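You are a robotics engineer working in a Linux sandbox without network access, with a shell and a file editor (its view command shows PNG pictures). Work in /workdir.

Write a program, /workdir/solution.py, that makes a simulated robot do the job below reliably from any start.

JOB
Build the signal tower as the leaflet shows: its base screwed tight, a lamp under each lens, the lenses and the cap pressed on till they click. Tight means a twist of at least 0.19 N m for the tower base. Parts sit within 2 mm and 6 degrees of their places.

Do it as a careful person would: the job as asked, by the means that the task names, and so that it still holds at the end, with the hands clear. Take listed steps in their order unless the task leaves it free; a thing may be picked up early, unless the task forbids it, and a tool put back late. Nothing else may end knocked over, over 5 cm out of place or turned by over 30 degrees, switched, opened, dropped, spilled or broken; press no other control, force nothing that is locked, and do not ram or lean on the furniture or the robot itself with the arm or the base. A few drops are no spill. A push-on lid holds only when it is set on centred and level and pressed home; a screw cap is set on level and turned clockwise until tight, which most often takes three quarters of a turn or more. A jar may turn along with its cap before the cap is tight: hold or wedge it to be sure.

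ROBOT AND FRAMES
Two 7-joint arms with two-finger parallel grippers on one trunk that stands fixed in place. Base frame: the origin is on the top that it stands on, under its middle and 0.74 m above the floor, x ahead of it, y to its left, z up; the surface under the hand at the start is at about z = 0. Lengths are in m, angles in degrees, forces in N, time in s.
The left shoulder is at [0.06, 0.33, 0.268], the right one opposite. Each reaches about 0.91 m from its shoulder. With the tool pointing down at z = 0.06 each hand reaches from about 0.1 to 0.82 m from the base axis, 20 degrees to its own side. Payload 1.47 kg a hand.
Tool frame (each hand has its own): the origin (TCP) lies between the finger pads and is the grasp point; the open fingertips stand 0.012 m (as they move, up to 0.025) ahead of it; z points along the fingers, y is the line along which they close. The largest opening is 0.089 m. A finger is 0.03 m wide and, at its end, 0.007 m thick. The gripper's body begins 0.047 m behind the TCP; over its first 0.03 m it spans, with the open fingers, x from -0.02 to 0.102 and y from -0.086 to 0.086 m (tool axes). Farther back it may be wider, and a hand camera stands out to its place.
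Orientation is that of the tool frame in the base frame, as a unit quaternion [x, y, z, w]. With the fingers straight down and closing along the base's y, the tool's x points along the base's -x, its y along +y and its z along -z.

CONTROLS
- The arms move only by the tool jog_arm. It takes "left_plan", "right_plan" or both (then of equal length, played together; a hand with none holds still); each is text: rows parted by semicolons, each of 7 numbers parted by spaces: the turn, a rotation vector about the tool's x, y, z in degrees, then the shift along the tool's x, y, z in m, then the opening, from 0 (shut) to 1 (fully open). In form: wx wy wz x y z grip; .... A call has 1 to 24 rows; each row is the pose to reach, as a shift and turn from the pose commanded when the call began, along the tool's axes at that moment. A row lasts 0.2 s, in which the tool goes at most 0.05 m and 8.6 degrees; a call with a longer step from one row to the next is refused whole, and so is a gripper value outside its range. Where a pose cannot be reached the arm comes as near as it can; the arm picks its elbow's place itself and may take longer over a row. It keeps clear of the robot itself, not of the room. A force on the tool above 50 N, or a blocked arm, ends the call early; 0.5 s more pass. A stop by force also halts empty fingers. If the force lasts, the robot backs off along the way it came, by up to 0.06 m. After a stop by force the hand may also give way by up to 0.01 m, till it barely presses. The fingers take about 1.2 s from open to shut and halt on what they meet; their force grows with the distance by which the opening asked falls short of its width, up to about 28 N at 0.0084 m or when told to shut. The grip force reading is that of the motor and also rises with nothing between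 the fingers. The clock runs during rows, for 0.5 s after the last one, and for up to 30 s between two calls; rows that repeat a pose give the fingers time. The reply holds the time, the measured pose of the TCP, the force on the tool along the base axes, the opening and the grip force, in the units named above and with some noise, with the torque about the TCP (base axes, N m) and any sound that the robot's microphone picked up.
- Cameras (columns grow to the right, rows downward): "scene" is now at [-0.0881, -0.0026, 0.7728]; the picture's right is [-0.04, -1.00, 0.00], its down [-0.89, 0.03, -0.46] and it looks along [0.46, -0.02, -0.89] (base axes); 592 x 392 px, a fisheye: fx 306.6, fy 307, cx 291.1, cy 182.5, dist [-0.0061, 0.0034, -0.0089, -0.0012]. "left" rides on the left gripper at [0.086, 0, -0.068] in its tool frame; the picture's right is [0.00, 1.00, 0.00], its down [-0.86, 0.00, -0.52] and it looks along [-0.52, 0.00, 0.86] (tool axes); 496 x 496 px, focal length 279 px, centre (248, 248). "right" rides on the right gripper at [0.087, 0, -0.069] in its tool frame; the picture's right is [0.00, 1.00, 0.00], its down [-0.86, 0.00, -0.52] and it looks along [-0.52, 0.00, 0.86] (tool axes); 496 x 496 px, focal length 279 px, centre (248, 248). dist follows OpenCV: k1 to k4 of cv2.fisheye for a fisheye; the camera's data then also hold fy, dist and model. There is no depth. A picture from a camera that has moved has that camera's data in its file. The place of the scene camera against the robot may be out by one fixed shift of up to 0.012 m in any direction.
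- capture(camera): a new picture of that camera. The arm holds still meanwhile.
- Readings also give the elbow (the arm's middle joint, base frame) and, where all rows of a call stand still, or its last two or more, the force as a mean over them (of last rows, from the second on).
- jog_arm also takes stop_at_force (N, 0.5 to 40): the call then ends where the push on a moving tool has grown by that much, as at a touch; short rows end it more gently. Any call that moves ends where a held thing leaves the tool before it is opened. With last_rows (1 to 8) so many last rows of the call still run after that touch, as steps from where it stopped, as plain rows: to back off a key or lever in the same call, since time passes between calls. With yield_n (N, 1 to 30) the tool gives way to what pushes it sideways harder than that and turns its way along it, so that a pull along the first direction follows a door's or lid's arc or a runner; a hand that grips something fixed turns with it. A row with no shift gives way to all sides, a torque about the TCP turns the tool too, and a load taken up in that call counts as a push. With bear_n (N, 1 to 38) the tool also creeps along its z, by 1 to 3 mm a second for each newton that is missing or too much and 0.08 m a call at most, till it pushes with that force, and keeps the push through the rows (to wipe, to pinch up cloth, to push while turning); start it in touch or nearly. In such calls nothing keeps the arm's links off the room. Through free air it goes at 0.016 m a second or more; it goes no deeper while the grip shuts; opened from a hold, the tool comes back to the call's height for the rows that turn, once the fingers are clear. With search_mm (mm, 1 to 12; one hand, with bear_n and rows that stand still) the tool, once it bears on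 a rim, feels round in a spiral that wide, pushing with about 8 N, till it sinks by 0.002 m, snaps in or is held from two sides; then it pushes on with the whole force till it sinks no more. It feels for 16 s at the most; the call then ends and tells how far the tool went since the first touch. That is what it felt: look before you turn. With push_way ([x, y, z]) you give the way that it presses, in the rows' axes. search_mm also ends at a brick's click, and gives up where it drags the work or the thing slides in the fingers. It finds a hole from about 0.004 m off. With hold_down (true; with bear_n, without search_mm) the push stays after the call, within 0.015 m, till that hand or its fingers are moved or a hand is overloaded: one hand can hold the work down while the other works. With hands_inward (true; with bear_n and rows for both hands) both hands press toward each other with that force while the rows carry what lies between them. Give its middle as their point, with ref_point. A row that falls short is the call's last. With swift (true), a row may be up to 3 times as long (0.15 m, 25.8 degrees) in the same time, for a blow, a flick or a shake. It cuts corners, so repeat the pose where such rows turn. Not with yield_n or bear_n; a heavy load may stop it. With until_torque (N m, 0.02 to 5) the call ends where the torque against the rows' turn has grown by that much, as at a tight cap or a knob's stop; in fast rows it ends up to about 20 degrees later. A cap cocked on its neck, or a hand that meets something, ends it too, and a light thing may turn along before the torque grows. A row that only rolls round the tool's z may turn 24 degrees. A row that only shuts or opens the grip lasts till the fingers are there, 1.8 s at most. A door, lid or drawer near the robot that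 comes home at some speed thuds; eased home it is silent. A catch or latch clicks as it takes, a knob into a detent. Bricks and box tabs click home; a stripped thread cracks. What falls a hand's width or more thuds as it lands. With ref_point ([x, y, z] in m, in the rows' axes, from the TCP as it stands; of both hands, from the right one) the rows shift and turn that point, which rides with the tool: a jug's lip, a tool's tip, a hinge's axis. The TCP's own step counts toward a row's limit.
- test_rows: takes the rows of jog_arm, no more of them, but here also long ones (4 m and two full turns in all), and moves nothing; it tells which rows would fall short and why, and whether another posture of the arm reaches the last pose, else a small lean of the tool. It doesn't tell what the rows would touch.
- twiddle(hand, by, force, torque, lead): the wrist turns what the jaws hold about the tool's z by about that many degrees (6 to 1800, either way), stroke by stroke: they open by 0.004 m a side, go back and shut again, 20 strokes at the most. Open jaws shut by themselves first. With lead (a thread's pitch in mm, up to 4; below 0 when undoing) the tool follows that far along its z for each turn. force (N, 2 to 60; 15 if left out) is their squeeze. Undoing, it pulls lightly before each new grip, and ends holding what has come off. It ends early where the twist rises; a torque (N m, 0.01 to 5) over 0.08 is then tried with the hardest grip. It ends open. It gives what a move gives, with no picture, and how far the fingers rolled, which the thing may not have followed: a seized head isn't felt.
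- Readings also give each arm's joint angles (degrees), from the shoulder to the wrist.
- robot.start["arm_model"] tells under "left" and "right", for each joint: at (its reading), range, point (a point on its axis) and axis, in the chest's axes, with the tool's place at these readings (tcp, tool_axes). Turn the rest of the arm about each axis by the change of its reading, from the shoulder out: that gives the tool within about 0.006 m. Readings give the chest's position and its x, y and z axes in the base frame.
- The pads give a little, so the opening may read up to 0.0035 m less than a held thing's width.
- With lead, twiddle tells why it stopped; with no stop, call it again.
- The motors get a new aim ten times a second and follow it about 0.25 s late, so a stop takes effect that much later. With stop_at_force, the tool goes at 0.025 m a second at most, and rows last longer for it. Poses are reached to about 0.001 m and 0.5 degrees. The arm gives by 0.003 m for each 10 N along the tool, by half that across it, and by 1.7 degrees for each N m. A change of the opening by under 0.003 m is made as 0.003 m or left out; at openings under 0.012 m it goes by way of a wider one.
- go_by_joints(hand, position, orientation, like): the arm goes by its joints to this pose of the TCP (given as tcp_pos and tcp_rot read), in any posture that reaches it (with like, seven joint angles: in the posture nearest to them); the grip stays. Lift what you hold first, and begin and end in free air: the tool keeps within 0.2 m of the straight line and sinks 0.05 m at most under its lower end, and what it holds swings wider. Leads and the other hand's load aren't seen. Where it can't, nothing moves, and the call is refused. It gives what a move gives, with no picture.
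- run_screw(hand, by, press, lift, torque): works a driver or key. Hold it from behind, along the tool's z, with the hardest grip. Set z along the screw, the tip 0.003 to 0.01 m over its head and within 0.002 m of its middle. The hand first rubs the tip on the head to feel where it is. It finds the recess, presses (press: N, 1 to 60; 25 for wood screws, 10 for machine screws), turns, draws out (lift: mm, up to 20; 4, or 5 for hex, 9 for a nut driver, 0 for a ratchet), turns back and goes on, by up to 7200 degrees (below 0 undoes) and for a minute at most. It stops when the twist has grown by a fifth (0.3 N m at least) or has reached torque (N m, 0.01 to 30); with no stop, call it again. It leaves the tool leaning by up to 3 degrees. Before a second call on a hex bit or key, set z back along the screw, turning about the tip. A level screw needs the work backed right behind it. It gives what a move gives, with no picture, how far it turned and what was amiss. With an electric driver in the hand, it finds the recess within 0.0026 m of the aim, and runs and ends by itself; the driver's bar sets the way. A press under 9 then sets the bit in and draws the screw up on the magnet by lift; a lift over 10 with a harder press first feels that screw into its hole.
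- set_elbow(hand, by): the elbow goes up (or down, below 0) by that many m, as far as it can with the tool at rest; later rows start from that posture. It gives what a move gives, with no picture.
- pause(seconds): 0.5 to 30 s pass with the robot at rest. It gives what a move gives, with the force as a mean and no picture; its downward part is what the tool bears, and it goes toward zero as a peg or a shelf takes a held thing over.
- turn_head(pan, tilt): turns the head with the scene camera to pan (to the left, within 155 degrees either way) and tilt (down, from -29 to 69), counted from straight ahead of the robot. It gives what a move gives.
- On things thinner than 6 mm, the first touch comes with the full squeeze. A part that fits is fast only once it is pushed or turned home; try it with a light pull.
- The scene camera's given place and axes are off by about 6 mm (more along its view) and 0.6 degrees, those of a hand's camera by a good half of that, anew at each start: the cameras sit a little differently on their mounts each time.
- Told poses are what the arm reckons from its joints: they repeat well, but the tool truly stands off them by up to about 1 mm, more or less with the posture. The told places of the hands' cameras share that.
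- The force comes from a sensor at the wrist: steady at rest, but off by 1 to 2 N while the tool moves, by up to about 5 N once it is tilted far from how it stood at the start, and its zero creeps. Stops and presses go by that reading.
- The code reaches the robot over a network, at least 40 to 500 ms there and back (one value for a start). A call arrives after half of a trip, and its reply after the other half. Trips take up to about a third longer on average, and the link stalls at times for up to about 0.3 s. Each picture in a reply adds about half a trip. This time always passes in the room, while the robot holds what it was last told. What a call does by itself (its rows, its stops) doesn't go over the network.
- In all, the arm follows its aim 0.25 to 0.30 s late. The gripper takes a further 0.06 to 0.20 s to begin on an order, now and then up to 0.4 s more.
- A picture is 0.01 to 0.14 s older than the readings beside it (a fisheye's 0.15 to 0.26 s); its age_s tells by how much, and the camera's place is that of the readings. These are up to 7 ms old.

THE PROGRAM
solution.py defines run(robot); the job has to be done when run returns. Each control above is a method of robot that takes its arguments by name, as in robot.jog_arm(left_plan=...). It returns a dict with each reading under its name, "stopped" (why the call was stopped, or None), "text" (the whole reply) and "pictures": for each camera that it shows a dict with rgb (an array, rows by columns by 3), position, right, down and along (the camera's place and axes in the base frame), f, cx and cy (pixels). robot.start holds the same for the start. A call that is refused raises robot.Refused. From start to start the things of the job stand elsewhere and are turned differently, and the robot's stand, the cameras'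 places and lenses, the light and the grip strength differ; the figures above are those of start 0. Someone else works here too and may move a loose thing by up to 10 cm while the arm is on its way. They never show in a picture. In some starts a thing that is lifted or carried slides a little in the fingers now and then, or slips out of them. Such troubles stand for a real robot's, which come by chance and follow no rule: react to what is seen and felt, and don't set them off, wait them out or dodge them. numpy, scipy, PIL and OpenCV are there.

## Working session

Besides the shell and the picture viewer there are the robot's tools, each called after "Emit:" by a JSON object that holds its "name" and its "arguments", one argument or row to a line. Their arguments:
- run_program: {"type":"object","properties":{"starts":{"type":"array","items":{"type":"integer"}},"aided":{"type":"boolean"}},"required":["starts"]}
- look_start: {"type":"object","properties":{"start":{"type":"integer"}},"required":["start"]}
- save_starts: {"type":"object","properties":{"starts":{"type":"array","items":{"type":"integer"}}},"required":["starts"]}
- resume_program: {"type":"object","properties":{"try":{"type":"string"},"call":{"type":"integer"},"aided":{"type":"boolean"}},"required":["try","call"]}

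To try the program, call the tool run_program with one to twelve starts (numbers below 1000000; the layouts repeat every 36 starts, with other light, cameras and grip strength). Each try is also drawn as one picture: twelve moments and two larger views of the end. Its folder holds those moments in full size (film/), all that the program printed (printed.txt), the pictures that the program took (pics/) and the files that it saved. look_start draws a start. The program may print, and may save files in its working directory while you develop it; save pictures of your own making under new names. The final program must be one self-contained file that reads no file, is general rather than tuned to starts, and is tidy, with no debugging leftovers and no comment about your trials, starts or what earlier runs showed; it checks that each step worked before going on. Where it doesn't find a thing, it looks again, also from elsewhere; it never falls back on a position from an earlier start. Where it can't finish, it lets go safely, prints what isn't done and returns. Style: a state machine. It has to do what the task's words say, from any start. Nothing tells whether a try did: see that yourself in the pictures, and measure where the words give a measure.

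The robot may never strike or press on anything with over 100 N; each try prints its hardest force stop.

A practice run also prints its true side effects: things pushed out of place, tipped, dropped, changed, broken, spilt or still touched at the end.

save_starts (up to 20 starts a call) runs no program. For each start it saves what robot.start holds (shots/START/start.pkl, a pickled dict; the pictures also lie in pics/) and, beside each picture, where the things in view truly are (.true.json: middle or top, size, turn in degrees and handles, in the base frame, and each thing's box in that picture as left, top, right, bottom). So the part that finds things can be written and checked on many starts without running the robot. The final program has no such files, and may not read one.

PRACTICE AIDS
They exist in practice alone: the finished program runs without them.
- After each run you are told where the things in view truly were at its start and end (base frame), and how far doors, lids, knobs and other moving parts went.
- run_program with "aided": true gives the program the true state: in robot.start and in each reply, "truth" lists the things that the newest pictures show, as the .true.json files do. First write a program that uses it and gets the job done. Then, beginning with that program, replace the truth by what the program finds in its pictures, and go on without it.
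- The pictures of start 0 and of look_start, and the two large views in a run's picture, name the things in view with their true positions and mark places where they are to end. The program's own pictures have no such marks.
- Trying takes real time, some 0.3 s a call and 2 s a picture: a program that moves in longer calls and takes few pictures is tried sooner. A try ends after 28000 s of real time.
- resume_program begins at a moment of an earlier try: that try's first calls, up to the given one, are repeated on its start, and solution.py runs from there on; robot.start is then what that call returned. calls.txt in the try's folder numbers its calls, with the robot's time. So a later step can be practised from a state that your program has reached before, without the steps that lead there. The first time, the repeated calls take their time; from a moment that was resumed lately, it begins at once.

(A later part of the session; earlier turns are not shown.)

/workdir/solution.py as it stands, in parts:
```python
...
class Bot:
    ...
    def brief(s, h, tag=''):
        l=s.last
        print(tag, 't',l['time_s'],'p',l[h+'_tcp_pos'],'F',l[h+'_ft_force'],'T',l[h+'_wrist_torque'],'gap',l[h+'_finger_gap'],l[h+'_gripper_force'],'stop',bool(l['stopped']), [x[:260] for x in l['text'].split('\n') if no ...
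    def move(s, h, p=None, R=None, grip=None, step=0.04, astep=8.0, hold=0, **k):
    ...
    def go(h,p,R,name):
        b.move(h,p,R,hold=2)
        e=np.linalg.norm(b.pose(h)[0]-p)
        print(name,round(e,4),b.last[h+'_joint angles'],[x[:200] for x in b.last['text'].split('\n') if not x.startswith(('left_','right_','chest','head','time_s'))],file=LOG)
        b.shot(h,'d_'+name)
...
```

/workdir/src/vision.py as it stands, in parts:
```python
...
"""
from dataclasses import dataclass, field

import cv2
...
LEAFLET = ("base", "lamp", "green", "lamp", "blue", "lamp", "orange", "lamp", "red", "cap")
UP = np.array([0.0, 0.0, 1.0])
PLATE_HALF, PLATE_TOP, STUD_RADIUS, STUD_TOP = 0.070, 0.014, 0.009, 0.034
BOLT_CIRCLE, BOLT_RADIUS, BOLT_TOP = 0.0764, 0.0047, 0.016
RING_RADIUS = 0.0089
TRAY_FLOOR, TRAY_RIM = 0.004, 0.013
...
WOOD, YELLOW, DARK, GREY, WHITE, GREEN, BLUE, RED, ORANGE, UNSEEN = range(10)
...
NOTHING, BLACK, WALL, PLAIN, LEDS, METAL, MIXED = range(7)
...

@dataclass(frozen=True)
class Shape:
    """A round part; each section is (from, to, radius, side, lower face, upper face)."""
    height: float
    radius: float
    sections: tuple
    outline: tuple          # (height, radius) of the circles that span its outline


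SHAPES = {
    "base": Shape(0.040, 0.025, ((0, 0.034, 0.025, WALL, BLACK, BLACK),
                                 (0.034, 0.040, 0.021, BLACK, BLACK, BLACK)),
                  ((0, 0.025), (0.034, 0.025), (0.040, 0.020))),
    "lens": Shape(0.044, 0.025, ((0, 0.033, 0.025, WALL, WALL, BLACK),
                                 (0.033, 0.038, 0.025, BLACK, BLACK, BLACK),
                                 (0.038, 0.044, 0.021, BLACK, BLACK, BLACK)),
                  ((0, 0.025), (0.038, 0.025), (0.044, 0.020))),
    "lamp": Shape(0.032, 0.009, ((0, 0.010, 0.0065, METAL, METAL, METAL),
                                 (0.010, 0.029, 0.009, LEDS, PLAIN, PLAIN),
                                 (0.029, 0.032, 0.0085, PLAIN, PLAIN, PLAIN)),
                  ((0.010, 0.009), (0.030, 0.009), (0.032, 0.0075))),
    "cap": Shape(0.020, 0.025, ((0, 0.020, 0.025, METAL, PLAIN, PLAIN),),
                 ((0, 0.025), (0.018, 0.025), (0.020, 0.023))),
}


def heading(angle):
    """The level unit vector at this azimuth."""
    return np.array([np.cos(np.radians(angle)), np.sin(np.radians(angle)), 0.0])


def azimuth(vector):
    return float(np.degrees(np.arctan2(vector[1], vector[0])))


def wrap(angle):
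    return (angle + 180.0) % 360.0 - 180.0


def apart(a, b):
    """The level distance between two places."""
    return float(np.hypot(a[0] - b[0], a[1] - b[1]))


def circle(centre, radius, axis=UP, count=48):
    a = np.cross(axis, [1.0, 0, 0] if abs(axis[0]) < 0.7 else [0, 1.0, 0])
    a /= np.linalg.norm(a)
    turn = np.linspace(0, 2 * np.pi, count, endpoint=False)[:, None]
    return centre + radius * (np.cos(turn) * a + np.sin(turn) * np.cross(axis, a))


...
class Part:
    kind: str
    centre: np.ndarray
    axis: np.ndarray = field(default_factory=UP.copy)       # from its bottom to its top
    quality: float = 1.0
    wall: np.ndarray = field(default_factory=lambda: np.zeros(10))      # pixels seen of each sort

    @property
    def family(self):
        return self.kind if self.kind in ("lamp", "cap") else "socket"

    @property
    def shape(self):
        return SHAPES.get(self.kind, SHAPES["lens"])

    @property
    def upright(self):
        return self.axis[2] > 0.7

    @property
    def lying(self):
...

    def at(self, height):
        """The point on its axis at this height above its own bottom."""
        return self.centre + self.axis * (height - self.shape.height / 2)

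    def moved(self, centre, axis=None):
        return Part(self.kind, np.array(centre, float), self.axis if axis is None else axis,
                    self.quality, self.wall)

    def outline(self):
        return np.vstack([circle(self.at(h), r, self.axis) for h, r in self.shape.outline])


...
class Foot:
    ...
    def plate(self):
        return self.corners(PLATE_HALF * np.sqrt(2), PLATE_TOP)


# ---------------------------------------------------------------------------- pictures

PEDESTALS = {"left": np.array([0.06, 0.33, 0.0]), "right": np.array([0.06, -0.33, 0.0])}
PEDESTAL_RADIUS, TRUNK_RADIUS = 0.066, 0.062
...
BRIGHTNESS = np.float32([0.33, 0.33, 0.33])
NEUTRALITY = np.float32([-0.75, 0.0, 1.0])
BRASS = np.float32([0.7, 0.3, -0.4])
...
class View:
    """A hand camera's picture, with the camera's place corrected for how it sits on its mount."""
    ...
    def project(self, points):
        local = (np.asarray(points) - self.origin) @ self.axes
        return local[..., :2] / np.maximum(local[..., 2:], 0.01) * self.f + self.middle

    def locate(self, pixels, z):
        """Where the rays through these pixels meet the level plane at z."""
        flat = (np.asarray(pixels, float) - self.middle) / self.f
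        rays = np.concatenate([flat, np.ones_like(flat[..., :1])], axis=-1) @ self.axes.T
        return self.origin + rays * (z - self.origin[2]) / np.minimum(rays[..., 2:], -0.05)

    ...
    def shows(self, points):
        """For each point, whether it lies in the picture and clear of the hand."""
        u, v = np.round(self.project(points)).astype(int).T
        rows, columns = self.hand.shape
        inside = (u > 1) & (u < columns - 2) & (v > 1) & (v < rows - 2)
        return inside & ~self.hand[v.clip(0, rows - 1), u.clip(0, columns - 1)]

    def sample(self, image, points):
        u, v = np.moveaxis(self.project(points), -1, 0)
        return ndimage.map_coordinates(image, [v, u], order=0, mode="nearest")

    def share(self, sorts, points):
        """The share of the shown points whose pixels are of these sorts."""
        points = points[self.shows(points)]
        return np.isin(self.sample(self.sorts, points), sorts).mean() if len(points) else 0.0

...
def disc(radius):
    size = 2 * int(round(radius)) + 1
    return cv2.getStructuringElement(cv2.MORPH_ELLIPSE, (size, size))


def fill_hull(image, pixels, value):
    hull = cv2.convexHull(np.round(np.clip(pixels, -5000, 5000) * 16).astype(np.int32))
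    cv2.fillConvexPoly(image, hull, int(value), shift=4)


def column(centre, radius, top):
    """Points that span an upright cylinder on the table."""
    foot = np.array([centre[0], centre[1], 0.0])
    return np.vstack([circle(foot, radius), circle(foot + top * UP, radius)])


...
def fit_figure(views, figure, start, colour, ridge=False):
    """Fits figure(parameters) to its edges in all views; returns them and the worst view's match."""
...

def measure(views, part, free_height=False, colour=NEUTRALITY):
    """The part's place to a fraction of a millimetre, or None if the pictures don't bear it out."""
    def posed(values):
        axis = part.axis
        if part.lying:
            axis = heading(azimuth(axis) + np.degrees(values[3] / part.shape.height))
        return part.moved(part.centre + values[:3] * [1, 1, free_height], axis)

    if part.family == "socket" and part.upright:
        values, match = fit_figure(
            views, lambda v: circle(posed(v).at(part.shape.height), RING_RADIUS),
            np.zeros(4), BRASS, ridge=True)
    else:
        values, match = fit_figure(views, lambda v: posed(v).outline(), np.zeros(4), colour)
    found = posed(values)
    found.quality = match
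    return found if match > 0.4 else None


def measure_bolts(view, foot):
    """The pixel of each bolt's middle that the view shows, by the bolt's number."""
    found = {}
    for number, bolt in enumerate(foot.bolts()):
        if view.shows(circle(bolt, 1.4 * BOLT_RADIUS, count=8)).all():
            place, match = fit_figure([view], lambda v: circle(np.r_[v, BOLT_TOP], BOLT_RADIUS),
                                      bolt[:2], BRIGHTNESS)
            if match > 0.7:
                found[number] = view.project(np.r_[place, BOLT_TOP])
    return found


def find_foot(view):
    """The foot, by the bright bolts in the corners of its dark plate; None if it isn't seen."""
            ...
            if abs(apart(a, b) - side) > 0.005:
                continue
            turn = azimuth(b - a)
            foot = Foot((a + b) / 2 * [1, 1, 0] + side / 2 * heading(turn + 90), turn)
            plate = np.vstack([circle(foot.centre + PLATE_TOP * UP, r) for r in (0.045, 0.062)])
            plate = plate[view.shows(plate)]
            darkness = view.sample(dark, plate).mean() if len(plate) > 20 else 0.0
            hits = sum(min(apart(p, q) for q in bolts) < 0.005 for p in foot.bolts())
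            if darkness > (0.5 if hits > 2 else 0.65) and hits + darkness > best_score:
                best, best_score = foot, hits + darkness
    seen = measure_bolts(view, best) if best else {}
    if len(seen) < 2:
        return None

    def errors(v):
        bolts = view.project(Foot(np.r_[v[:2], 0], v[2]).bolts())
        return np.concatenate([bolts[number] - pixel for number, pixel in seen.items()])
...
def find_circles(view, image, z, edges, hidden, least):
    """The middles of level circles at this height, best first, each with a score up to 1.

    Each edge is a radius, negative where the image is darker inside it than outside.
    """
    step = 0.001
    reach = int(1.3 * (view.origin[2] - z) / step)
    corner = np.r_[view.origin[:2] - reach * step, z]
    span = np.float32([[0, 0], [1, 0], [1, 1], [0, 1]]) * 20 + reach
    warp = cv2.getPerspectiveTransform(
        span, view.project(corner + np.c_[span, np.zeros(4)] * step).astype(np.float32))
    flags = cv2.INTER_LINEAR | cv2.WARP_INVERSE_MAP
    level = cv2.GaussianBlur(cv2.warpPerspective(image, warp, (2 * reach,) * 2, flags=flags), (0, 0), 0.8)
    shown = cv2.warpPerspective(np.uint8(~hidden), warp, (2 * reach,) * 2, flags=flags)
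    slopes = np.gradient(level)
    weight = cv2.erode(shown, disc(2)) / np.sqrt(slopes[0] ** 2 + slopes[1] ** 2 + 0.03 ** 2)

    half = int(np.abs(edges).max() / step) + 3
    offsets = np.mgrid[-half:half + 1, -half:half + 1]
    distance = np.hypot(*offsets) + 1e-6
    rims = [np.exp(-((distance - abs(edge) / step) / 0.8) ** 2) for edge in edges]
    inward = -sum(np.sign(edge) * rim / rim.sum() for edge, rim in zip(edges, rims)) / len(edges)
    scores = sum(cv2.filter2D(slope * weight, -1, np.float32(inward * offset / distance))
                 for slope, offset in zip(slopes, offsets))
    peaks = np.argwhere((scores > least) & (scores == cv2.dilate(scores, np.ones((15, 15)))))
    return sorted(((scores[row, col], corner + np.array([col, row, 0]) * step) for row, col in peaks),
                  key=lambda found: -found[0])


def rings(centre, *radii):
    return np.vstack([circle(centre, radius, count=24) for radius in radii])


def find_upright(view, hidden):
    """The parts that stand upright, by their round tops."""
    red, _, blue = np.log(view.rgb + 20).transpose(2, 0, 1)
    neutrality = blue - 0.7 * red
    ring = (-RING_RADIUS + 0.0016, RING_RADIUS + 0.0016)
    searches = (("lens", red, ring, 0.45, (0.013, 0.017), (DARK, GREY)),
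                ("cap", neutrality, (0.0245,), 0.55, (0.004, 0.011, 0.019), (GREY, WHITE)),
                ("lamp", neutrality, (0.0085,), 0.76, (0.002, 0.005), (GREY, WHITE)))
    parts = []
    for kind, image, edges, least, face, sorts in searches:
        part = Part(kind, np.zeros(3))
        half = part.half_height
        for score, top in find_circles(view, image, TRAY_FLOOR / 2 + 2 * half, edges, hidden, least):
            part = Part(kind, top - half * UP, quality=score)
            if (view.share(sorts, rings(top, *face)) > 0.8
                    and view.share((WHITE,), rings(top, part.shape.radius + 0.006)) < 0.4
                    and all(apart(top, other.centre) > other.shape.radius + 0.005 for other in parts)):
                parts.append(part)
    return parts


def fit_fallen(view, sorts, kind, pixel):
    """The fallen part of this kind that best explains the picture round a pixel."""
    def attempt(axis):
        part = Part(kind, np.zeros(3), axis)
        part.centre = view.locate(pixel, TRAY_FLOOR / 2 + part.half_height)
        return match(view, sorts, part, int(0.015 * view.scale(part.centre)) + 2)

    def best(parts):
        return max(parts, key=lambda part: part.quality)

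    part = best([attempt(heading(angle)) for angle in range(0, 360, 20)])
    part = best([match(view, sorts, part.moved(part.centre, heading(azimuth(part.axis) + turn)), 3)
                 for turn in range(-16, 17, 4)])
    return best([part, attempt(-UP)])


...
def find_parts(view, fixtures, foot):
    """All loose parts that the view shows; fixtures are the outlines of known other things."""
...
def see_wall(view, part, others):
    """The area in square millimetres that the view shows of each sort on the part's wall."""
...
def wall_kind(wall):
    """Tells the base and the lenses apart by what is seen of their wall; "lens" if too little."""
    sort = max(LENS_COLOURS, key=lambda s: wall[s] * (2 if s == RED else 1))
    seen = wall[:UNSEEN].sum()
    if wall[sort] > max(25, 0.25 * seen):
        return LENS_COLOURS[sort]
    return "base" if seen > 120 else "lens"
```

```bash
cd /workdir && python3 - <<'E'
s=open('src/vision.py').read()
s=s.replace("RING_RADIUS = 0.0089","RING_RADIUS, SPIGOT, SOCKET_DEPTH = 0.0091, 0.006, 0.010")
s=s.replace("from dataclasses import dataclass, field\n","from dataclasses import dataclass, field, replace\nfrom enum import Enum, auto\n")
a=s.index('@dataclass(frozen=True)\nclass Shape');b=s.index('def heading(')
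s=s[:a]+'''@dataclass(frozen=True)
class Shape:
    """A round part; each section is (from, to, radius, side, lower face, upper face)."""
    height: float
    radius: float
    sections: tuple
    mark: tuple             # height and radius of the circle on its top by which it is measured
    grip_depth: float       # how far the fingertips reach down from its top


SHAPES = {
    "base": Shape(0.040, 0.025, ((0, 0.034, 0.025, WALL, BLACK, BLACK),
                                 (0.034, 0.040, 0.021, BLACK, BLACK, BLACK)),
                  (0.0402, RING_RADIUS), 0.026),
    "lens": Shape(0.044, 0.025, ((0, 0.033, 0.025, WALL, WALL, BLACK),
                                 (0.033, 0.038, 0.025, BLACK, BLACK, BLACK),
                                 (0.038, 0.044, 0.021, BLACK, BLACK, BLACK)),
                  (0.0442, RING_RADIUS), 0.030),
    "lamp": Shape(0.032, 0.009, ((0, 0.010, 0.0065, METAL, METAL, METAL),
                                 (0.010, 0.029, 0.009, LEDS, PLAIN, PLAIN),
                                 (0.029, 0.032, 0.0085, PLAIN, PLAIN, PLAIN)),
                  (0.030, 0.0091), 0.016),
    "cap": Shape(0.020, 0.025, ((0, 0.020, 0.025, METAL, PLAIN, PLAIN),), (0.0182, 0.0244), 0.013),
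}


'''+s[b:]
s=s.replace('''        return np.vstack([circle(self.at(h), r, self.axis) for h, r in self.shape.outline])
''','''        return np.vstack([circle(self.at(height), section[2], self.axis, 24)
                          for section in self.shape.sections for height in section[:2]])

    def mark(self):
        height, radius = self.shape.mark
        return circle(self.at(height), radius, self.axis)
''')
s=s.replace('''    def at(self, height):''','''    @property
    def top(self):
        """Its highest point over its middle."""
        return self.centre + self.half_height * UP

    def at(self, height):''')
s=s.replace("NEUTRALITY = np.float32([-0.75, 0.0, 1.0])","NEUTRALITY = np.float32([-0.5, 0.0, 1.0])")
a=s.index('def measure(views');b=s.index('def measure_bolts')
s=s[:a]+'''def measure(views, part):
    """The place of a part by the circle on its top, or None if the pictures don't bear it out.

    One view gives the place at the part's present height; more views give the height too.
    """
    socket = part.family == "socket"
    free = [1, 1, len(views) > 1]
    values, agreement = fit_figure(views, lambda v: part.moved(part.centre + v * free).mark(),
                                   np.zeros(3), BRASS if socket else NEUTRALITY, ridge=socket)
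    found = part.moved(part.centre + values * free)
    found.quality = agreement
    return found if agreement > 0.35 else None


'''+s[b:]
s=s.replace('''            if darkness > (0.5 if hits > 2 else 0.65) and hits + darkness > best_score:''','''            printed = view.share((WHITE,), circle(foot.centre, 1.5 * PLATE_HALF)) > 0.5
            if darkness > (0.5 if hits > 2 else 0.65) and hits + darkness > best_score and not printed:''')
a=s.index('def find_upright(');b=s.index('def fit_fallen')
s=s[:a]+'''def find_tops(view, sample, hidden):
    """Upright parts like the sample and at its height, by their round tops."""
    red, _, blue = np.log(view.rgb + 20).transpose(2, 0, 1)
    height, radius = sample.shape.mark
    if sample.family == "socket":
        image, edges, face, sorts = red, (0.0016 - radius, 0.0016 + radius), (0.013, 0.017), (DARK, GREY)
    else:
        image, edges, face, sorts = blue - 0.7 * red, (radius,), (0.25 * radius, 0.7 * radius), (GREY, WHITE)
    least = {"socket": 0.45, "cap": 0.55, "lamp": 0.76}[sample.family]
    return [Part(sample.kind, sample.centre + top - sample.at(height), quality=score)
            for score, top in find_circles(view, image, sample.at(height)[2], edges, hidden, least)
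            if view.share(sorts, rings(top, *face)) > 0.8
            and view.share((WHITE,), rings(top, sample.shape.radius + 0.006)) < 0.4]


def find_upright(view, hidden):
    """The parts that stand upright on the table or on a tray."""
    parts = []
    for kind in ("lens", "cap", "lamp"):
        for part in find_tops(view, Part(kind, (TRAY_FLOOR + SHAPES[kind].height) / 2 * UP), hidden):
            if all(apart(part.centre, other.centre) > other.shape.radius + 0.005 for other in parts):
                parts.append(part)
    return parts


def spot(view, part, within):
    """The measured place of an upright part that is expected within this distance, or None."""
    near = [found for found in find_tops(view, part, view.hand) if apart(found.centre, part.centre) < within]
    return measure([view], near[0]) if near else None


'''+s[b:]
s=s.replace("reach = int(1.3 * (view.origin[2] - z) / step)","reach = int(1.3 * max(view.origin[2] - z, 0.05) / step)")
open('src/vision.py','w').write(s)
E
cat > src/room.py <<'E'


# ---------------------------------------------------------------------------- the room

CELL, MAP_CORNER, MAP_SIZE = 0.002, np.array([-0.12, -0.72]), (720, 420)
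LEAFLET_WIDTH, LEAFLET_DEPTH, LEAFLET_HEIGHT = 0.42, 0.193, 0.265
CLUTTER_HEIGHT = 0.12
MARGINS = {0.003: 100.0, 0.008: 20.0, 0.016: 6.0, 0.028: 2.0}       # what it costs to come this near


def cells(points):
    """The map's column and row under each point."""
    return (np.asarray(points)[..., :2] - MAP_CORNER) / CELL


def lookup(grid, points):
    columns, rows = np.moveaxis(np.round(cells(points)).astype(int), -1, 0)
    return grid[rows.clip(0, MAP_SIZE[0] - 1), columns.clip(0, MAP_SIZE[1] - 1)]


def footprint(points):
    mask = np.zeros(MAP_SIZE, np.uint8)
    fill_hull(mask, cells(points), 1)
    return mask > 0


class Room:
    """What is known of the table: the foot, the tower on it, the loose parts and all else."""

    def __init__(self):
        self.foot = None
        self.tower = []
        self.parts = []
        rows, columns = np.indices(MAP_SIZE)
        self.places = np.dstack([columns * CELL + MAP_CORNER[0], rows * CELL + MAP_CORNER[1], 0 * rows])
        self.sorts = np.full(MAP_SIZE, UNSEEN, np.uint8)
        self.leaflet = None
        self.trays = np.zeros(MAP_SIZE, bool)
        self.fixed_heights = np.zeros(MAP_SIZE, np.float32)

    def on_tower(self, kinds):
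        """The last of these parts, where it sits once all of them are built on the foot."""
        socket = BASE_SEAT + SPIGOT
        for kind in kinds:
            height = SHAPES.get(kind, SHAPES["lens"]).height
            bottom = socket - (SOCKET_DEPTH if kind == "lamp" else SPIGOT)
            if kind != "lamp":
                socket = bottom + height
        return Part(kinds[-1], self.foot.centre + (bottom + height / 2) * UP)

    def tower_top(self):
        return self.on_tower(self.tower).top[2] if self.tower else STUD_TOP

    def ground(self, point):
        """The height of what a part at this place stands on."""
        if self.foot and lookup(footprint(self.foot.plate()), point):
            return PLATE_TOP
        return TRAY_FLOOR if lookup(self.trays, point) else 0.0

    def fixtures(self):
        """The outlines of the things that aren't loose parts."""
        outlines = [column((0, 0), TRUNK_RADIUS, 0.15)]
        outlines += [column(pedestal, PEDESTAL_RADIUS, 0.15) for pedestal in PEDESTALS.values()]
        if self.foot:
            outlines.append(column(self.foot.centre, 0.028 if self.tower else 0.012, self.tower_top()))
        if self.leaflet is not None:
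            outlines.append(self.leaflet)
        return outlines

    def chart(self, views):
        """Enters the trays, the leaflet and other big things that these views show."""
        places = self.places.reshape(-1, 3)
        for view in views:
            shown = view.shows(places) & (np.linalg.norm(places - view.origin, axis=1) < 1.6 * view.origin[2])
            sorts = np.where(shown, view.sample(view.sorts, places), UNSEEN).reshape(MAP_SIZE)
            news = (self.sorts == UNSEEN) | (sorts == YELLOW) | ((sorts == WOOD) & (self.sorts != YELLOW))
            self.sorts[news] = sorts[news]
        self.fixed_heights[:] = 0
        self.chart_trays()
        self.chart_leaflet()
        odd = ~np.isin(self.sorts, (WOOD, YELLOW, UNSEEN)) & (self.fixed_heights <= TRAY_RIM)
        odd &= ~np.isin(self.sorts, (DARK, GREY)) & (self.places[..., 0] > 0.15)
        self.fixed_heights[cv2.morphologyEx(np.uint8(odd), cv2.MORPH_OPEN, disc(0.03 / CELL)) > 0] = CLUTTER_HEIGHT
        self.fixed_heights[footprint(column((0, 0), TRUNK_RADIUS, 0))] = 0.8
        for pedestal in PEDESTALS.values():
            self.fixed_heights[footprint(column(pedestal, PEDESTAL_RADIUS, 0))] = 0.35

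    def chart_trays(self):
        yellow = cv2.morphologyEx(np.uint8(self.sorts == YELLOW), cv2.MORPH_OPEN, disc(1))
        trays = np.zeros(MAP_SIZE, np.uint8)
        for contour in cv2.findContours(yellow, cv2.RETR_EXTERNAL, cv2.CHAIN_APPROX_SIMPLE)[0]:
            if cv2.contourArea(contour) * CELL ** 2 > 0.008:
                fill_hull(trays, contour[:, 0], 1)
        self.trays = trays > 0
        self.fixed_heights[self.trays] = TRAY_RIM
        self.fixed_heights[cv2.erode(trays, disc(0.010 / CELL)) > 0] = TRAY_FLOOR

    def chart_leaflet(self):
        """The leaflet leans back from a long white edge ahead of the robot."""
        width, band = int(LEAFLET_WIDTH / CELL), 10
        whiteness = np.float32(self.sorts == WHITE) - np.isin(self.sorts, (WOOD, YELLOW))
        pattern = np.float32(np.hstack([-np.ones((width, band)), np.ones((width, band))]))
        _, score, _, (col, row) = cv2.minMaxLoc(cv2.matchTemplate(whiteness, pattern, cv2.TM_CCORR))
        if score < 0.2 * pattern.size:
            return
        corner = self.places[row, col + band] - [0.004, 0.012, 0]
        self.leaflet = corner + np.array([[depth, y, z] for y in (0, LEAFLET_WIDTH + 0.024) for depth, z in
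                                          ((0, 0), (LEAFLET_DEPTH, 0), (LEAFLET_DEPTH, LEAFLET_HEIGHT))])
        under = footprint(self.leaflet)
        rise = (self.places[..., 0] - corner[0]) * LEAFLET_HEIGHT / LEAFLET_DEPTH
        self.fixed_heights[under] = np.maximum(rise[under], 0.015)

    def note(self, view):
        """Takes in what a view shows of the foot and the loose parts; returns the parts seen."""
        self.foot = find_foot(view) or self.foot
        seen = find_parts(view, self.fixtures(), self.foot)
        for part in seen:
            lift = self.ground(part.centre) + 2 * part.half_height - part.top[2]
            part.centre = view.locate(view.project(part.top), part.top[2] + lift) - part.half_height * UP
        kept = []
        for old in self.parts:
            same = [part for part in seen if apart(part.centre, old.centre)
                    < 0.7 * (part.shape.radius + old.shape.radius)]
            if same and same[0].family == old.family == "socket":
                same[0].wall = same[0].wall + old.wall
                same[0].kind = wall_kind(same[0].wall)
            face = rings(old.top if old.upright else old.centre, 0.3 * old.shape.radius, 0.7 * old.shape.radius)
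            gone = view.shows(face).all() and view.share((WOOD, YELLOW), face) > 0.9
            if not same and not gone:
                kept.append(old)
        self.parts = kept + seen
        return seen

    def forget(self, part):
        self.parts = [other for other in self.parts if apart(other.centre, part.centre) > part.shape.radius]

    def heights(self, without=None, tower=True):
        """The height of what stands on each cell of the map."""
        heights = self.fixed_heights.copy()
        things = [(part.outline(), part.top[2] + 0.003) for part in self.parts if part is not without]
        if self.foot:
            things.append((self.foot.plate(), BOLT_TOP + 0.002))
            things.append((column(self.foot.centre, 0.033, 0), BASE_SEAT))
            if tower:
                things.append((column(self.foot.centre, 0.026, 0), self.tower_top()))
        for outline, top in things:
            under = footprint(outline)
            heights[under] = np.maximum(heights[under], top)
        if without:
            under = footprint(without.outline())
            heights[under] = np.minimum(heights[under], self.ground(without.centre))
        return heights


class Clearance:
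    """Tells how near points come to the things on a map of heights."""

    def __init__(self, heights):
        self.widened = {margin: cv2.dilate(heights, disc(margin / CELL)) for margin in MARGINS}

    def depth(self, points, margin):
        """How far the points would have to rise to keep this distance from all things."""
        return float((lookup(self.widened[margin], points) - points[:, 2]).max())

    def cost(self, points):
        depths = {margin: max(self.depth(points, margin), 0.0) for margin in MARGINS}
        return (sum(MARGINS[margin] * min(depth / 0.004, 1.0) for margin, depth in depths.items())
                + 2000 * depths[min(MARGINS)])
E
sed -i 's/^BOLT_CIRCLE, BOLT_RADIUS/BASE_SEAT, BASE_LOOSE, THREAD_PITCH = 0.020, 0.028, 0.0025\nBOLT_CIRCLE, BOLT_RADIUS/' src/vision.py
cat > src/motion.py <<'E'


# ---------------------------------------------------------------------------- the hands

FULL_GAP, SHOULDER_HEIGHT, WRIST_LENGTH = 0.0888, 0.268, 0.247
NEAREST_WRIST, FARTHEST_WRIST, WIDEST_TURN = 0.212, 0.60, 130
ROW_SHIFT, ROW_TURN, ROWS_A_CALL = 0.03, 8.0, 20
PARK_POSTURE = [35, -40, -20, 135, -12, 80, 20]


class Trouble(Exception):
    """A move or a check went wrong; the message says what."""


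@dataclass(frozen=True, eq=False)
class Pose:
    """A pose of the tool: its camera lies toward the azimuth turn, and it leans to that side."""
    point: np.ndarray
    turn: float
    lean: float = 0.0

    @property
    def axes(self):
        return Rotation.from_euler("ZYX", [self.turn, self.lean, 180], degrees=True).as_matrix()

    @property
    def wrist(self):
        return self.to_base([0, 0, -WRIST_LENGTH])

    def to_base(self, local):
        return self.point + np.asarray(local) @ self.axes.T

    def shifted(self, shift):
        return replace(self, point=self.point + shift)

    def with_point(self, local, point):
        """This pose, shifted so that a point of the tool's frame comes to the given point."""
        return self.shifted(point - self.to_base(local))

    def holds(self, part):
        """The part in the tool's frame."""
        return part.moved((part.centre - self.point) @ self.axes, part.axis @ self.axes)

    def carries(self, load):
        """A part given in the tool's frame, in the base frame."""
        return load.moved(self.to_base(load.centre), self.axes @ load.axis)


def line(start, end, shift=ROW_SHIFT, turn=ROW_TURN):
    """Evenly spaced poses after start, up to end."""
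    swing = np.hypot(end.turn - start.turn, end.lean - start.lean)
    count = int(max(np.linalg.norm(end.point - start.point) / shift, swing / turn)) + 1
    return [Pose(start.point + t * (end.point - start.point), start.turn + t * (end.turn - start.turn),
                 start.lean + t * (end.lean - start.lean)) for t in np.arange(1, count + 1) / count]


def tip_reach(gap):
    """How far the fingertips stand ahead of the TCP at this opening."""
    return float(np.interp(gap, [0, 0.018, 0.036, 0.05, 0.0707, 0.0888],
                           [0.0245, 0.0254, 0.0245, 0.0231, 0.0186, 0.012]))


def hand_points(*gaps):
    """Points on the hand's surface in the tool's frame, with the fingers at each of these openings."""
    finger = ((0, 0), (0.007, 0), (0.010, 0.010), (0.013, 0.020), (0.018, 0.040), (0.030, 0.048), (0.045, 0.056))
    points = [(x, side * (gap / 2 + out), tip_reach(gap) - back) for gap in gaps for side in (1, -1)
              for x in np.linspace(-0.015, 0.015, 5) for out, back in finger]
    points += [(x, y, -0.047) for x in np.linspace(-0.02, 0.104, 7) for y in np.linspace(-0.045, 0.045, 5)]
    wrist = [circle(np.array([0, 0, z]), 0.05, count=12) for z in np.arange(-0.08, -0.31, -0.04)]
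    return np.vstack([points] + wrist)


class Hand:
    """One arm with its gripper and camera."""

    def __init__(self, side, robot, readings):
        self.side, self.robot, self.readings = side, robot, readings
        self.shoulder = PEDESTALS[side] + SHOULDER_HEIGHT * UP
        self.sign = np.sign(self.shoulder[1])
        self.parking = Pose(np.array([0.30, 0.40 * self.sign, 0.34]), 0.0)
        self.mount = np.zeros(6)
        self.opening = FULL_GAP
        self.load = None            # the held part, in the tool's frame

    def reading(self, name):
        return np.array(self.readings[f"{self.side}_{name}"], float)

    @property
    def gap(self):
        return float(self.reading("finger_gap"))

    @property
    def pose(self):
        axes = Rotation.from_quat(self.reading("tcp_rot")).as_matrix()
        return Pose(self.reading("tcp_pos"), azimuth(axes[:, 1]) + 90, -np.degrees(np.arcsin(axes[2, 0])))

    def call(self, control, **arguments):
        try:
            reply = getattr(self.robot, control)(**arguments)
        except self.robot.Refused as refusal:
            raise Trouble(f"{control} was refused: {refusal}") from refusal
        self.readings.update(reply)
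        return reply

    def look(self):
        picture = self.call("capture", camera=self.side)["pictures"][self.side]
        return View(picture, self.mount, self.gap, holding=self.load is not None)

    def plan(self, poses):
        """These poses as rows from where the tool stands."""
        here, turned = self.reading("tcp_pos"), Rotation.from_quat(self.reading("tcp_rot")).as_matrix()
        rows = [np.r_[Rotation.from_matrix(turned.T @ pose.axes).as_rotvec(degrees=True),
                      (pose.point - here) @ turned, self.opening / FULL_GAP] for pose in poses]
        return {f"{self.side}_plan": ";".join(" ".join(f"{value:.5f}" for value in row) for row in rows)}

    def jog(self, poses, **options):
        """Goes through these poses; returns why it was stopped, or None."""
        for first in range(0, len(poses), ROWS_A_CALL):
            stopped = self.call("jog_arm", **self.plan(poses[first:first + ROWS_A_CALL]), **options)["stopped"]
            if stopped:
                return stopped
        return None

    def way_to(self, pose, shift=ROW_SHIFT):
        start = self.pose
        return line(replace(start, turn=pose.turn + wrap(start.turn - pose.turn)), pose, shift)

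    def follow(self, poses):
        stopped = self.jog(poses + poses[-1:] * 2)
        if stopped:
            raise Trouble(f"the {self.side} arm was stopped: {stopped}")
        if np.linalg.norm(self.pose.point - poses[-1].point) > 0.006:
            raise Trouble(f"the {self.side} arm fell short")

    def move(self, pose):
        self.follow(self.way_to(pose))

    def settle(self, pose):
        """Takes out what is left between the tool and this pose."""
        for _ in range(3):
            if np.linalg.norm(self.pose.point - pose.point) > 0.0003:
                self.move(pose)

    def feel(self, pose, force):
        """Goes gently toward the pose; tells whether it met something on the way."""
        return self.jog(self.way_to(pose, 0.004) + [pose], stop_at_force=force) is not None

    def set_opening(self, opening):
        self.opening = opening
        self.call("jog_arm", **{f"{self.side}_plan": f"0 0 0 0 0 0 {opening / FULL_GAP:.4f}"})

    def has_load(self):
        return self.load is not None and abs(self.gap - 2 * self.load.shape.radius) < 0.004

    def points(self):
        """Points on the hand and on what it holds, in the tool's frame."""
        points = hand_points(self.gap)
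        return points if self.load is None else np.vstack([points, self.load.outline()])

    def outward(self, pose):
        """The turn at which the wrist's last joint is in the middle of its range."""
        return azimuth(pose.wrist - self.shoulder)

    def unwound(self, pose):
        middle = self.outward(pose)
        return replace(pose, turn=middle + wrap(pose.turn - middle))

    def strain(self, pose):
        """A cost that grows as the pose nears the limits of the arm."""
        reach = np.linalg.norm(pose.wrist - self.shoulder)
        turn = abs(wrap(pose.turn - self.outward(pose)))
        return ((turn / 70) ** 2 + 10 * max(turn - WIDEST_TURN, 0)
                + 4000 * max(NEAREST_WRIST - reach, 0) + 4000 * max(reach - FARTHEST_WRIST, 0))

    def travel(self, goal, clearance):
        """Goes to the goal, up and over whatever stands in the way, no higher than needed."""
        start, goal = self.unwound(self.pose), self.unwound(goal)
        way = [start] + line(start, goal, ROW_SHIFT / 2, ROW_TURN / 2)
        points = self.points()
        needed = []
        for pose in way:
            clear = clearance.depth(pose.to_base(points), 0.016) + 0.015
            room = np.sqrt(max(NEAREST_WRIST ** 2 - apart(pose.wrist, self.shoulder) ** 2, 0))
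            folded = room + SHOULDER_HEIGHT - pose.wrist[2] if room else 0
            needed.append(pose.point[2] + max(clear, folded, 0))
        needed = ndimage.maximum_filter1d(np.minimum(needed, 0.42), 3)
        heights = np.minimum(np.maximum.accumulate(needed), np.maximum.accumulate(needed[::-1])[::-1])
        corners = [pose.shifted((z - pose.point[2]) * UP) for pose, z in zip(way, heights)]
        corners = [start] + corners[:-1:2] + [corners[-1], goal]
        self.follow([pose for a, b in zip(corners, corners[1:]) for pose in line(a, b, 1.5 * ROW_SHIFT, 8.4)])

    def reset_posture(self):
        """Goes to the parking place by its joints, which also brings the elbow up and out."""
        start = self.pose
        self.jog(self.way_to(replace(start, point=np.array([min(start.point[0], 0.38), start.point[1], 0.36]))))
        self.call("go_by_joints", hand=self.side, position=self.parking.point.tolist(),
                  orientation=Rotation.from_matrix(self.parking.axes).as_quat().tolist(), like=PARK_POSTURE)
E
cat > src/job.py <<'E'


# ---------------------------------------------------------------------------- the job

SURVEY_PLACES = ((0.26, 0.38), (0.42, 0.34), (0.42, 0.13), (0.25, 0.12))
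SEARCH_PLACES = SURVEY_PLACES + ((0.34, 0.0), (0.14, 0.15), (0.36, 0.52), (0.54, 0.44), (0.18, 0.54),
                                 (0.02, 0.16), (0.0, 0.52))
SIGHT_DISTANCES = (0.13, 0.16, 0.20, 0.25, 0.30)
FINGER_ROOM = 0.016
TIGHT_TORQUE, CLICK_FORCE = 0.30, 30.0
ATTEMPTS_A_PART = 14


class State(Enum):
    PREPARE = auto()
    SURVEY = auto()
    CALIBRATE = auto()
    CHOOSE = auto()
    SEARCH = auto()
    APPROACH = auto()
    GRIP = auto()
    TURN_OVER = auto()
    PUT_DOWN = auto()
    CARRY = auto()
    SEAT = auto()
    SCREW = auto()
    PRESS = auto()
    INSPECT = auto()
    RECOVER = auto()
    FINISH = auto()
    END = auto()


def sighting(pose, target, distance):
    """The pose, shifted so that its camera sees the target from this far, along the fingers."""
    return pose.with_point([0.086 - 0.09 * distance, 0, distance - 0.068], target)


def grasp_pose(part, turn, lean, ground):
    """Where the tool stands to take the part."""
    pose = Pose(part.top, turn, lean)
    reach = tip_reach(2 * part.shape.radius)
    depth = part.shape.grip_depth if not part.lying else part.shape.radius + 0.007
    pose = pose.with_point([0, 0, reach - 0.008], part.top - (depth - 0.008) * UP)
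    lowest = pose.to_base([[x, 0, reach] for x in (-0.015, 0.015)])[:, 2].min()
    return pose.shifted(max(ground + 0.002 - lowest, 0) * UP)


def search_pattern(step, rounds):
    """Level offsets on a honeycomb, from the middle outward."""
    span = range(-rounds, rounds + 1)
    offsets = [step * (i * heading(0) + j * heading(60)) for i in span for j in span if abs(i + j) <= rounds]
    return sorted(offsets, key=lambda offset: (round(np.linalg.norm(offset), 5), -round(abs(offset[0]), 5)))


class Job:
    """The state machine; each state is a method that returns the next state."""

    def __init__(self, robot):
        readings = dict(robot.start)
        self.hands = [Hand(side, robot, readings) for side in ("left", "right")]
        self.hand = self.hands[0]
        self.room = Room()
        self.part = None
        self.grasp = None
        self.attempts = 0
        self.search_places = []
        self.trouble = None

    def run(self):
        state = State.PREPARE
        while state is not State.END:
            try:
                state = self.step(state)
            except Trouble as trouble:
                self.trouble = str(trouble)
                state = State.END if state is State.FINISH else State.RECOVER
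        left = LEAFLET[len(self.room.tower):]
        print(f"Not done: {', '.join(left)} ({self.trouble})." if left else "The tower is built.")

    def step(self, state):
        return getattr(self, state.name.lower())()

    # ------------------------------------------------------------------------ helpers

    @property
    def wanted(self):
        return LEAFLET[len(self.room.tower)]

    def travel(self, goal):
        self.hand.travel(goal, Clearance(self.room.heights()))

    def use(self, hand):
        """Takes this hand for the next moves, with the other one out of the way."""
        if hand is not self.hand:
            self.travel(self.hand.parking)
            self.hand = hand

    def hand_on_side(self, point):
        return self.hands[0 if point[1] > 0 else 1]

    def best_pose(self, poses, points, clearance):
        return min(poses, key=lambda pose: self.hand.strain(pose) + clearance.cost(pose.to_base(points)))

    def overlook(self, target):
        """A view of the table round the target from high up."""
        poses = [Pose(target, turn, -8).with_point([0.01, 0, 0.31], target) for turn in range(-180, 180, 15)]
        self.travel(self.best_pose(poses, self.hand.points(), Clearance(self.room.heights())))
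        return self.hand.look()

    def plan_grasp(self, part):
        """The hand, the grasp and the viewpoint before it that keep clearest of things and limits."""
        width = 2 * part.shape.radius
        points = hand_points(width, width + FINGER_ROOM)
        around, everything = Clearance(self.room.heights(without=part)), Clearance(self.room.heights())
        ground = self.room.ground(part.centre)
        if part.upright:
            options = [(turn, lean, 0.4 * lean) for turn in range(-180, 180, 10) for lean in (0, 10, 18, 25)]
        elif part.lying:
            along = azimuth(part.axis)
            options = [(along, 30, 0), (along + 180, 0, 60), (along, 0, 60)]
        else:
            options = [(turn, 30, 0) for turn in range(-180, 180, 10)]
        plans = []
        for hand in self.hands:
            crossing = np.clip(-60 * hand.sign * part.centre[1], 0, None) + (hand is not self.hand)
            for turn, lean, extra in options:
                grasp = grasp_pose(part, turn, lean, ground)
                cost = crossing + extra + hand.strain(grasp) + around.cost(grasp.to_base(points))
                for distance in SIGHT_DISTANCES:
                    sight = sighting(grasp if part.upright else replace(grasp, lean=0), part.top, distance)
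                    plans.append((cost + 25 * distance + 0.7 * hand.strain(sight)
                                  + everything.cost(sight.to_base(points)), hand, grasp, sight))
        return min(plans, key=lambda plan: plan[0])[1:]

    def let_go(self):
        """Opens the fingers and lifts them off the part."""
        hand, load = self.hand, self.hand.load
        hand.set_opening(2 * load.shape.radius + FINGER_ROOM)
        hand.load = None
        lowest = hand.pose.to_base(hand.points())[:, 2].min()
        hand.move(hand.pose.shifted((hand.pose.carries(load).top[2] + 0.012 - lowest) * UP))

    def over_tower(self, top, gap):
        """An upright pose with the fingertips at this height on the tower's axis."""
        point = self.room.foot.centre + (top + tip_reach(gap)) * UP
        turn = self.hand.pose.turn
        poses = [Pose(point, turn + change) for change in range(-180, 180, 15)]
        clearance, points = Clearance(self.room.heights(tower=False)), hand_points(gap)
        return min(poses, key=lambda pose: self.hand.strain(pose) + clearance.cost(pose.to_base(points))
                   + abs(pose.turn - turn) / 15)

    # ------------------------------------------------------------------------ states

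    def prepare(self):
        for hand in sorted(self.hands, key=lambda hand: -abs(hand.pose.point[1])):
            hand.reset_posture()
        return State.SURVEY

    def survey(self):
        self.views = {}
        for hand in self.hands:
            self.use(hand)
            self.views[hand] = [self.overlook(np.array([x, y * hand.sign, 0])) for x, y in SURVEY_PLACES]
        views = sum(self.views.values(), [])
        self.room.chart(views)
        for view in views:
            self.room.note(view)
        if not self.room.foot:
            raise Trouble("the foot wasn't found")
        return State.CALIBRATE

    def calibrate(self):
        for hand in self.hands[::-1]:
            self.use(hand)
            for _ in range(3):
                views = []
                for change, distance, ahead in ((0, 0.24, 0.02), (-75, 0.18, 0.04), (0, 0.17, 0.05), (75, 0.20, 0.02)):
                    target = self.room.foot.centre + BOLT_TOP * UP
                    turn = hand.outward(Pose(target, 0)) + change
                    pose = Pose(target, turn).with_point([ahead, 0, distance - 0.068], target)
                    self.travel(pose)
                    views.append(hand.look())
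                    self.room.foot = find_foot(views[-1]) or self.room.foot
                result = calibrate(views)
                if result:
                    break
            else:
                raise Trouble("the views of the foot don't agree")
            hand.mount, self.room.foot = result
        return State.CHOOSE

    def choose(self):
        if len(self.room.tower) == len(LEAFLET):
            return State.FINISH
        socket = self.wanted not in ("lamp", "cap")
        parts = [part for part in self.room.parts if part.kind == self.wanted or (socket and part.kind == "lens")]
        if not parts:
            return State.SEARCH
        self.attempts += 1
        if self.attempts > ATTEMPTS_A_PART:
            return State.FINISH
        self.part = min(parts, key=lambda part: (part.kind != self.wanted, not part.upright,
                                                 apart(part.centre, self.room.foot.centre)))
        return State.APPROACH

    def search(self):
        if not self.search_places:
            self.trouble = f"no {self.wanted} was found"
            return State.FINISH
        target = self.search_places.pop(0)
        self.use(self.hand_on_side(target))
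        self.room.note(self.overlook(target))
        return State.CHOOSE

    def plan_search(self, likely):
        places = [np.array([x, y * sign, 0]) for x, y in SEARCH_PLACES for sign in (1, -1)]
        self.search_places = [likely * [1, 1, 0]] + sorted(places, key=lambda place: apart(place, likely))

    def approach(self):
        """Looks at the part from above and again from just over it, with the fingers ready."""
        self.plan_search(self.part.centre)
        hand, grasp, sight = self.plan_grasp(self.part)
        self.use(hand)
        hand.opening = 2 * self.part.shape.radius + FINGER_ROOM
        self.travel(sight)
        above = hand.look()
        self.room.forget(self.part)
        seen = [part for part in self.room.note(above) if part.family == self.part.family
                and apart(part.centre, self.part.centre) < 0.02]
        if not seen or seen[0].upright != self.part.upright or seen[0].axis @ self.part.axis < 0.85:
            return State.CHOOSE
        part = seen[0]
        ground = self.room.ground(part.centre)
        if part.lying:
            grasp = replace(grasp, turn=grasp.turn + wrap(azimuth(part.axis) - azimuth(self.part.axis)))
        grasp = grasp_pose(part, grasp.turn, grasp.lean, ground)
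        lowest = grasp.to_base(hand.points())[:, 2].min()
        over = grasp.shifted((part.top[2] + 0.012 - lowest) * UP)
        hand.travel(over, Clearance(self.room.heights(without=part)))
        if part.upright:
            close = hand.look()
            found = measure([above, close], measure([above], part) or part)
            if not found or abs(found.top[2] - part.top[2]) > 0.008:
                return State.CHOOSE
            part.centre = found.centre
            if part.family == "socket":
                part.wall = see_wall(close, part, [])
                part.kind = wall_kind(part.wall)
            grasp = grasp_pose(part, grasp.turn, grasp.lean, part.at(0)[2])
        if part.upright and part.kind != self.wanted:
            return State.CHOOSE
        self.part, self.grasp = part, grasp
        return State.GRIP

    def grip(self):
        hand, part, grasp = self.hand, self.part, self.grasp
        over = replace(grasp, point=np.r_[grasp.point[:2], hand.pose.point[2]])
        hand.move(over)
        if hand.feel(grasp, 5) and hand.pose.point[2] > grasp.point[2] + 0.004:
            raise Trouble(f"the fingers met something over the {part.kind}")
        hand.settle(replace(grasp, point=np.r_[grasp.point[:2], max(grasp.point[2], hand.pose.point[2])]))
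        hand.set_opening(0.0)
        hand.load = hand.pose.holds(part)
        hand.load.centre[1] = 0
        self.room.forget(part)
        if not hand.has_load():
            raise Trouble(f"the fingers missed the {part.kind}")
        hand.move(hand.pose.shifted(0.02 * UP))
        return State.CARRY if part.upright else State.TURN_OVER

    def turn_over(self):
        """Sets a fallen part down a quarter turn nearer to upright, or lying so that it can be."""
        return self.set_down(self.grasp.lean - 90 if self.grasp.lean else 0)

    def put_down(self):
        return self.set_down(self.grasp.lean)

    def set_down(self, lean):
        hand, load = self.hand, self.hand.load
        heights = self.room.heights()
        clearance = Clearance(heights)
        taken = (heights > 0) | ~np.isin(self.room.sorts, (WOOD,))
        space = cv2.distanceTransform(np.uint8(~taken), cv2.DIST_L2, 3) * CELL
        points = np.vstack([hand_points(hand.gap, hand.gap + FINGER_ROOM), load.outline()])
        here = hand.pose.point
        plans = []
        for place in self.room.places[::10, ::10].reshape(-1, 3):
            room = lookup(space, place) - load.shape.radius
            if room < 0.015 or not 0.24 < apart(place, hand.shoulder) < 0.55 or place[0] < 0.12:
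                continue
            for turn in range(-180, 180, 20):
                pose = Pose(place, turn, lean)
                part = pose.carries(load)
                pose = pose.with_point(load.centre, place + (part.half_height + 0.001) * UP)
                facing = abs(wrap(azimuth(part.axis) - hand.outward(pose))) / 15 if part.lying and not lean else 0
                plans.append((hand.strain(pose) + 20 * apart(place, here) + 200 * max(0.05 - room, 0)
                              + facing, pose))
        plans = sorted(plans, key=lambda plan: plan[0])[:600]
        pose = min(plans, key=lambda plan: plan[0] + clearance.cost(plan[1].to_base(points)))[1]
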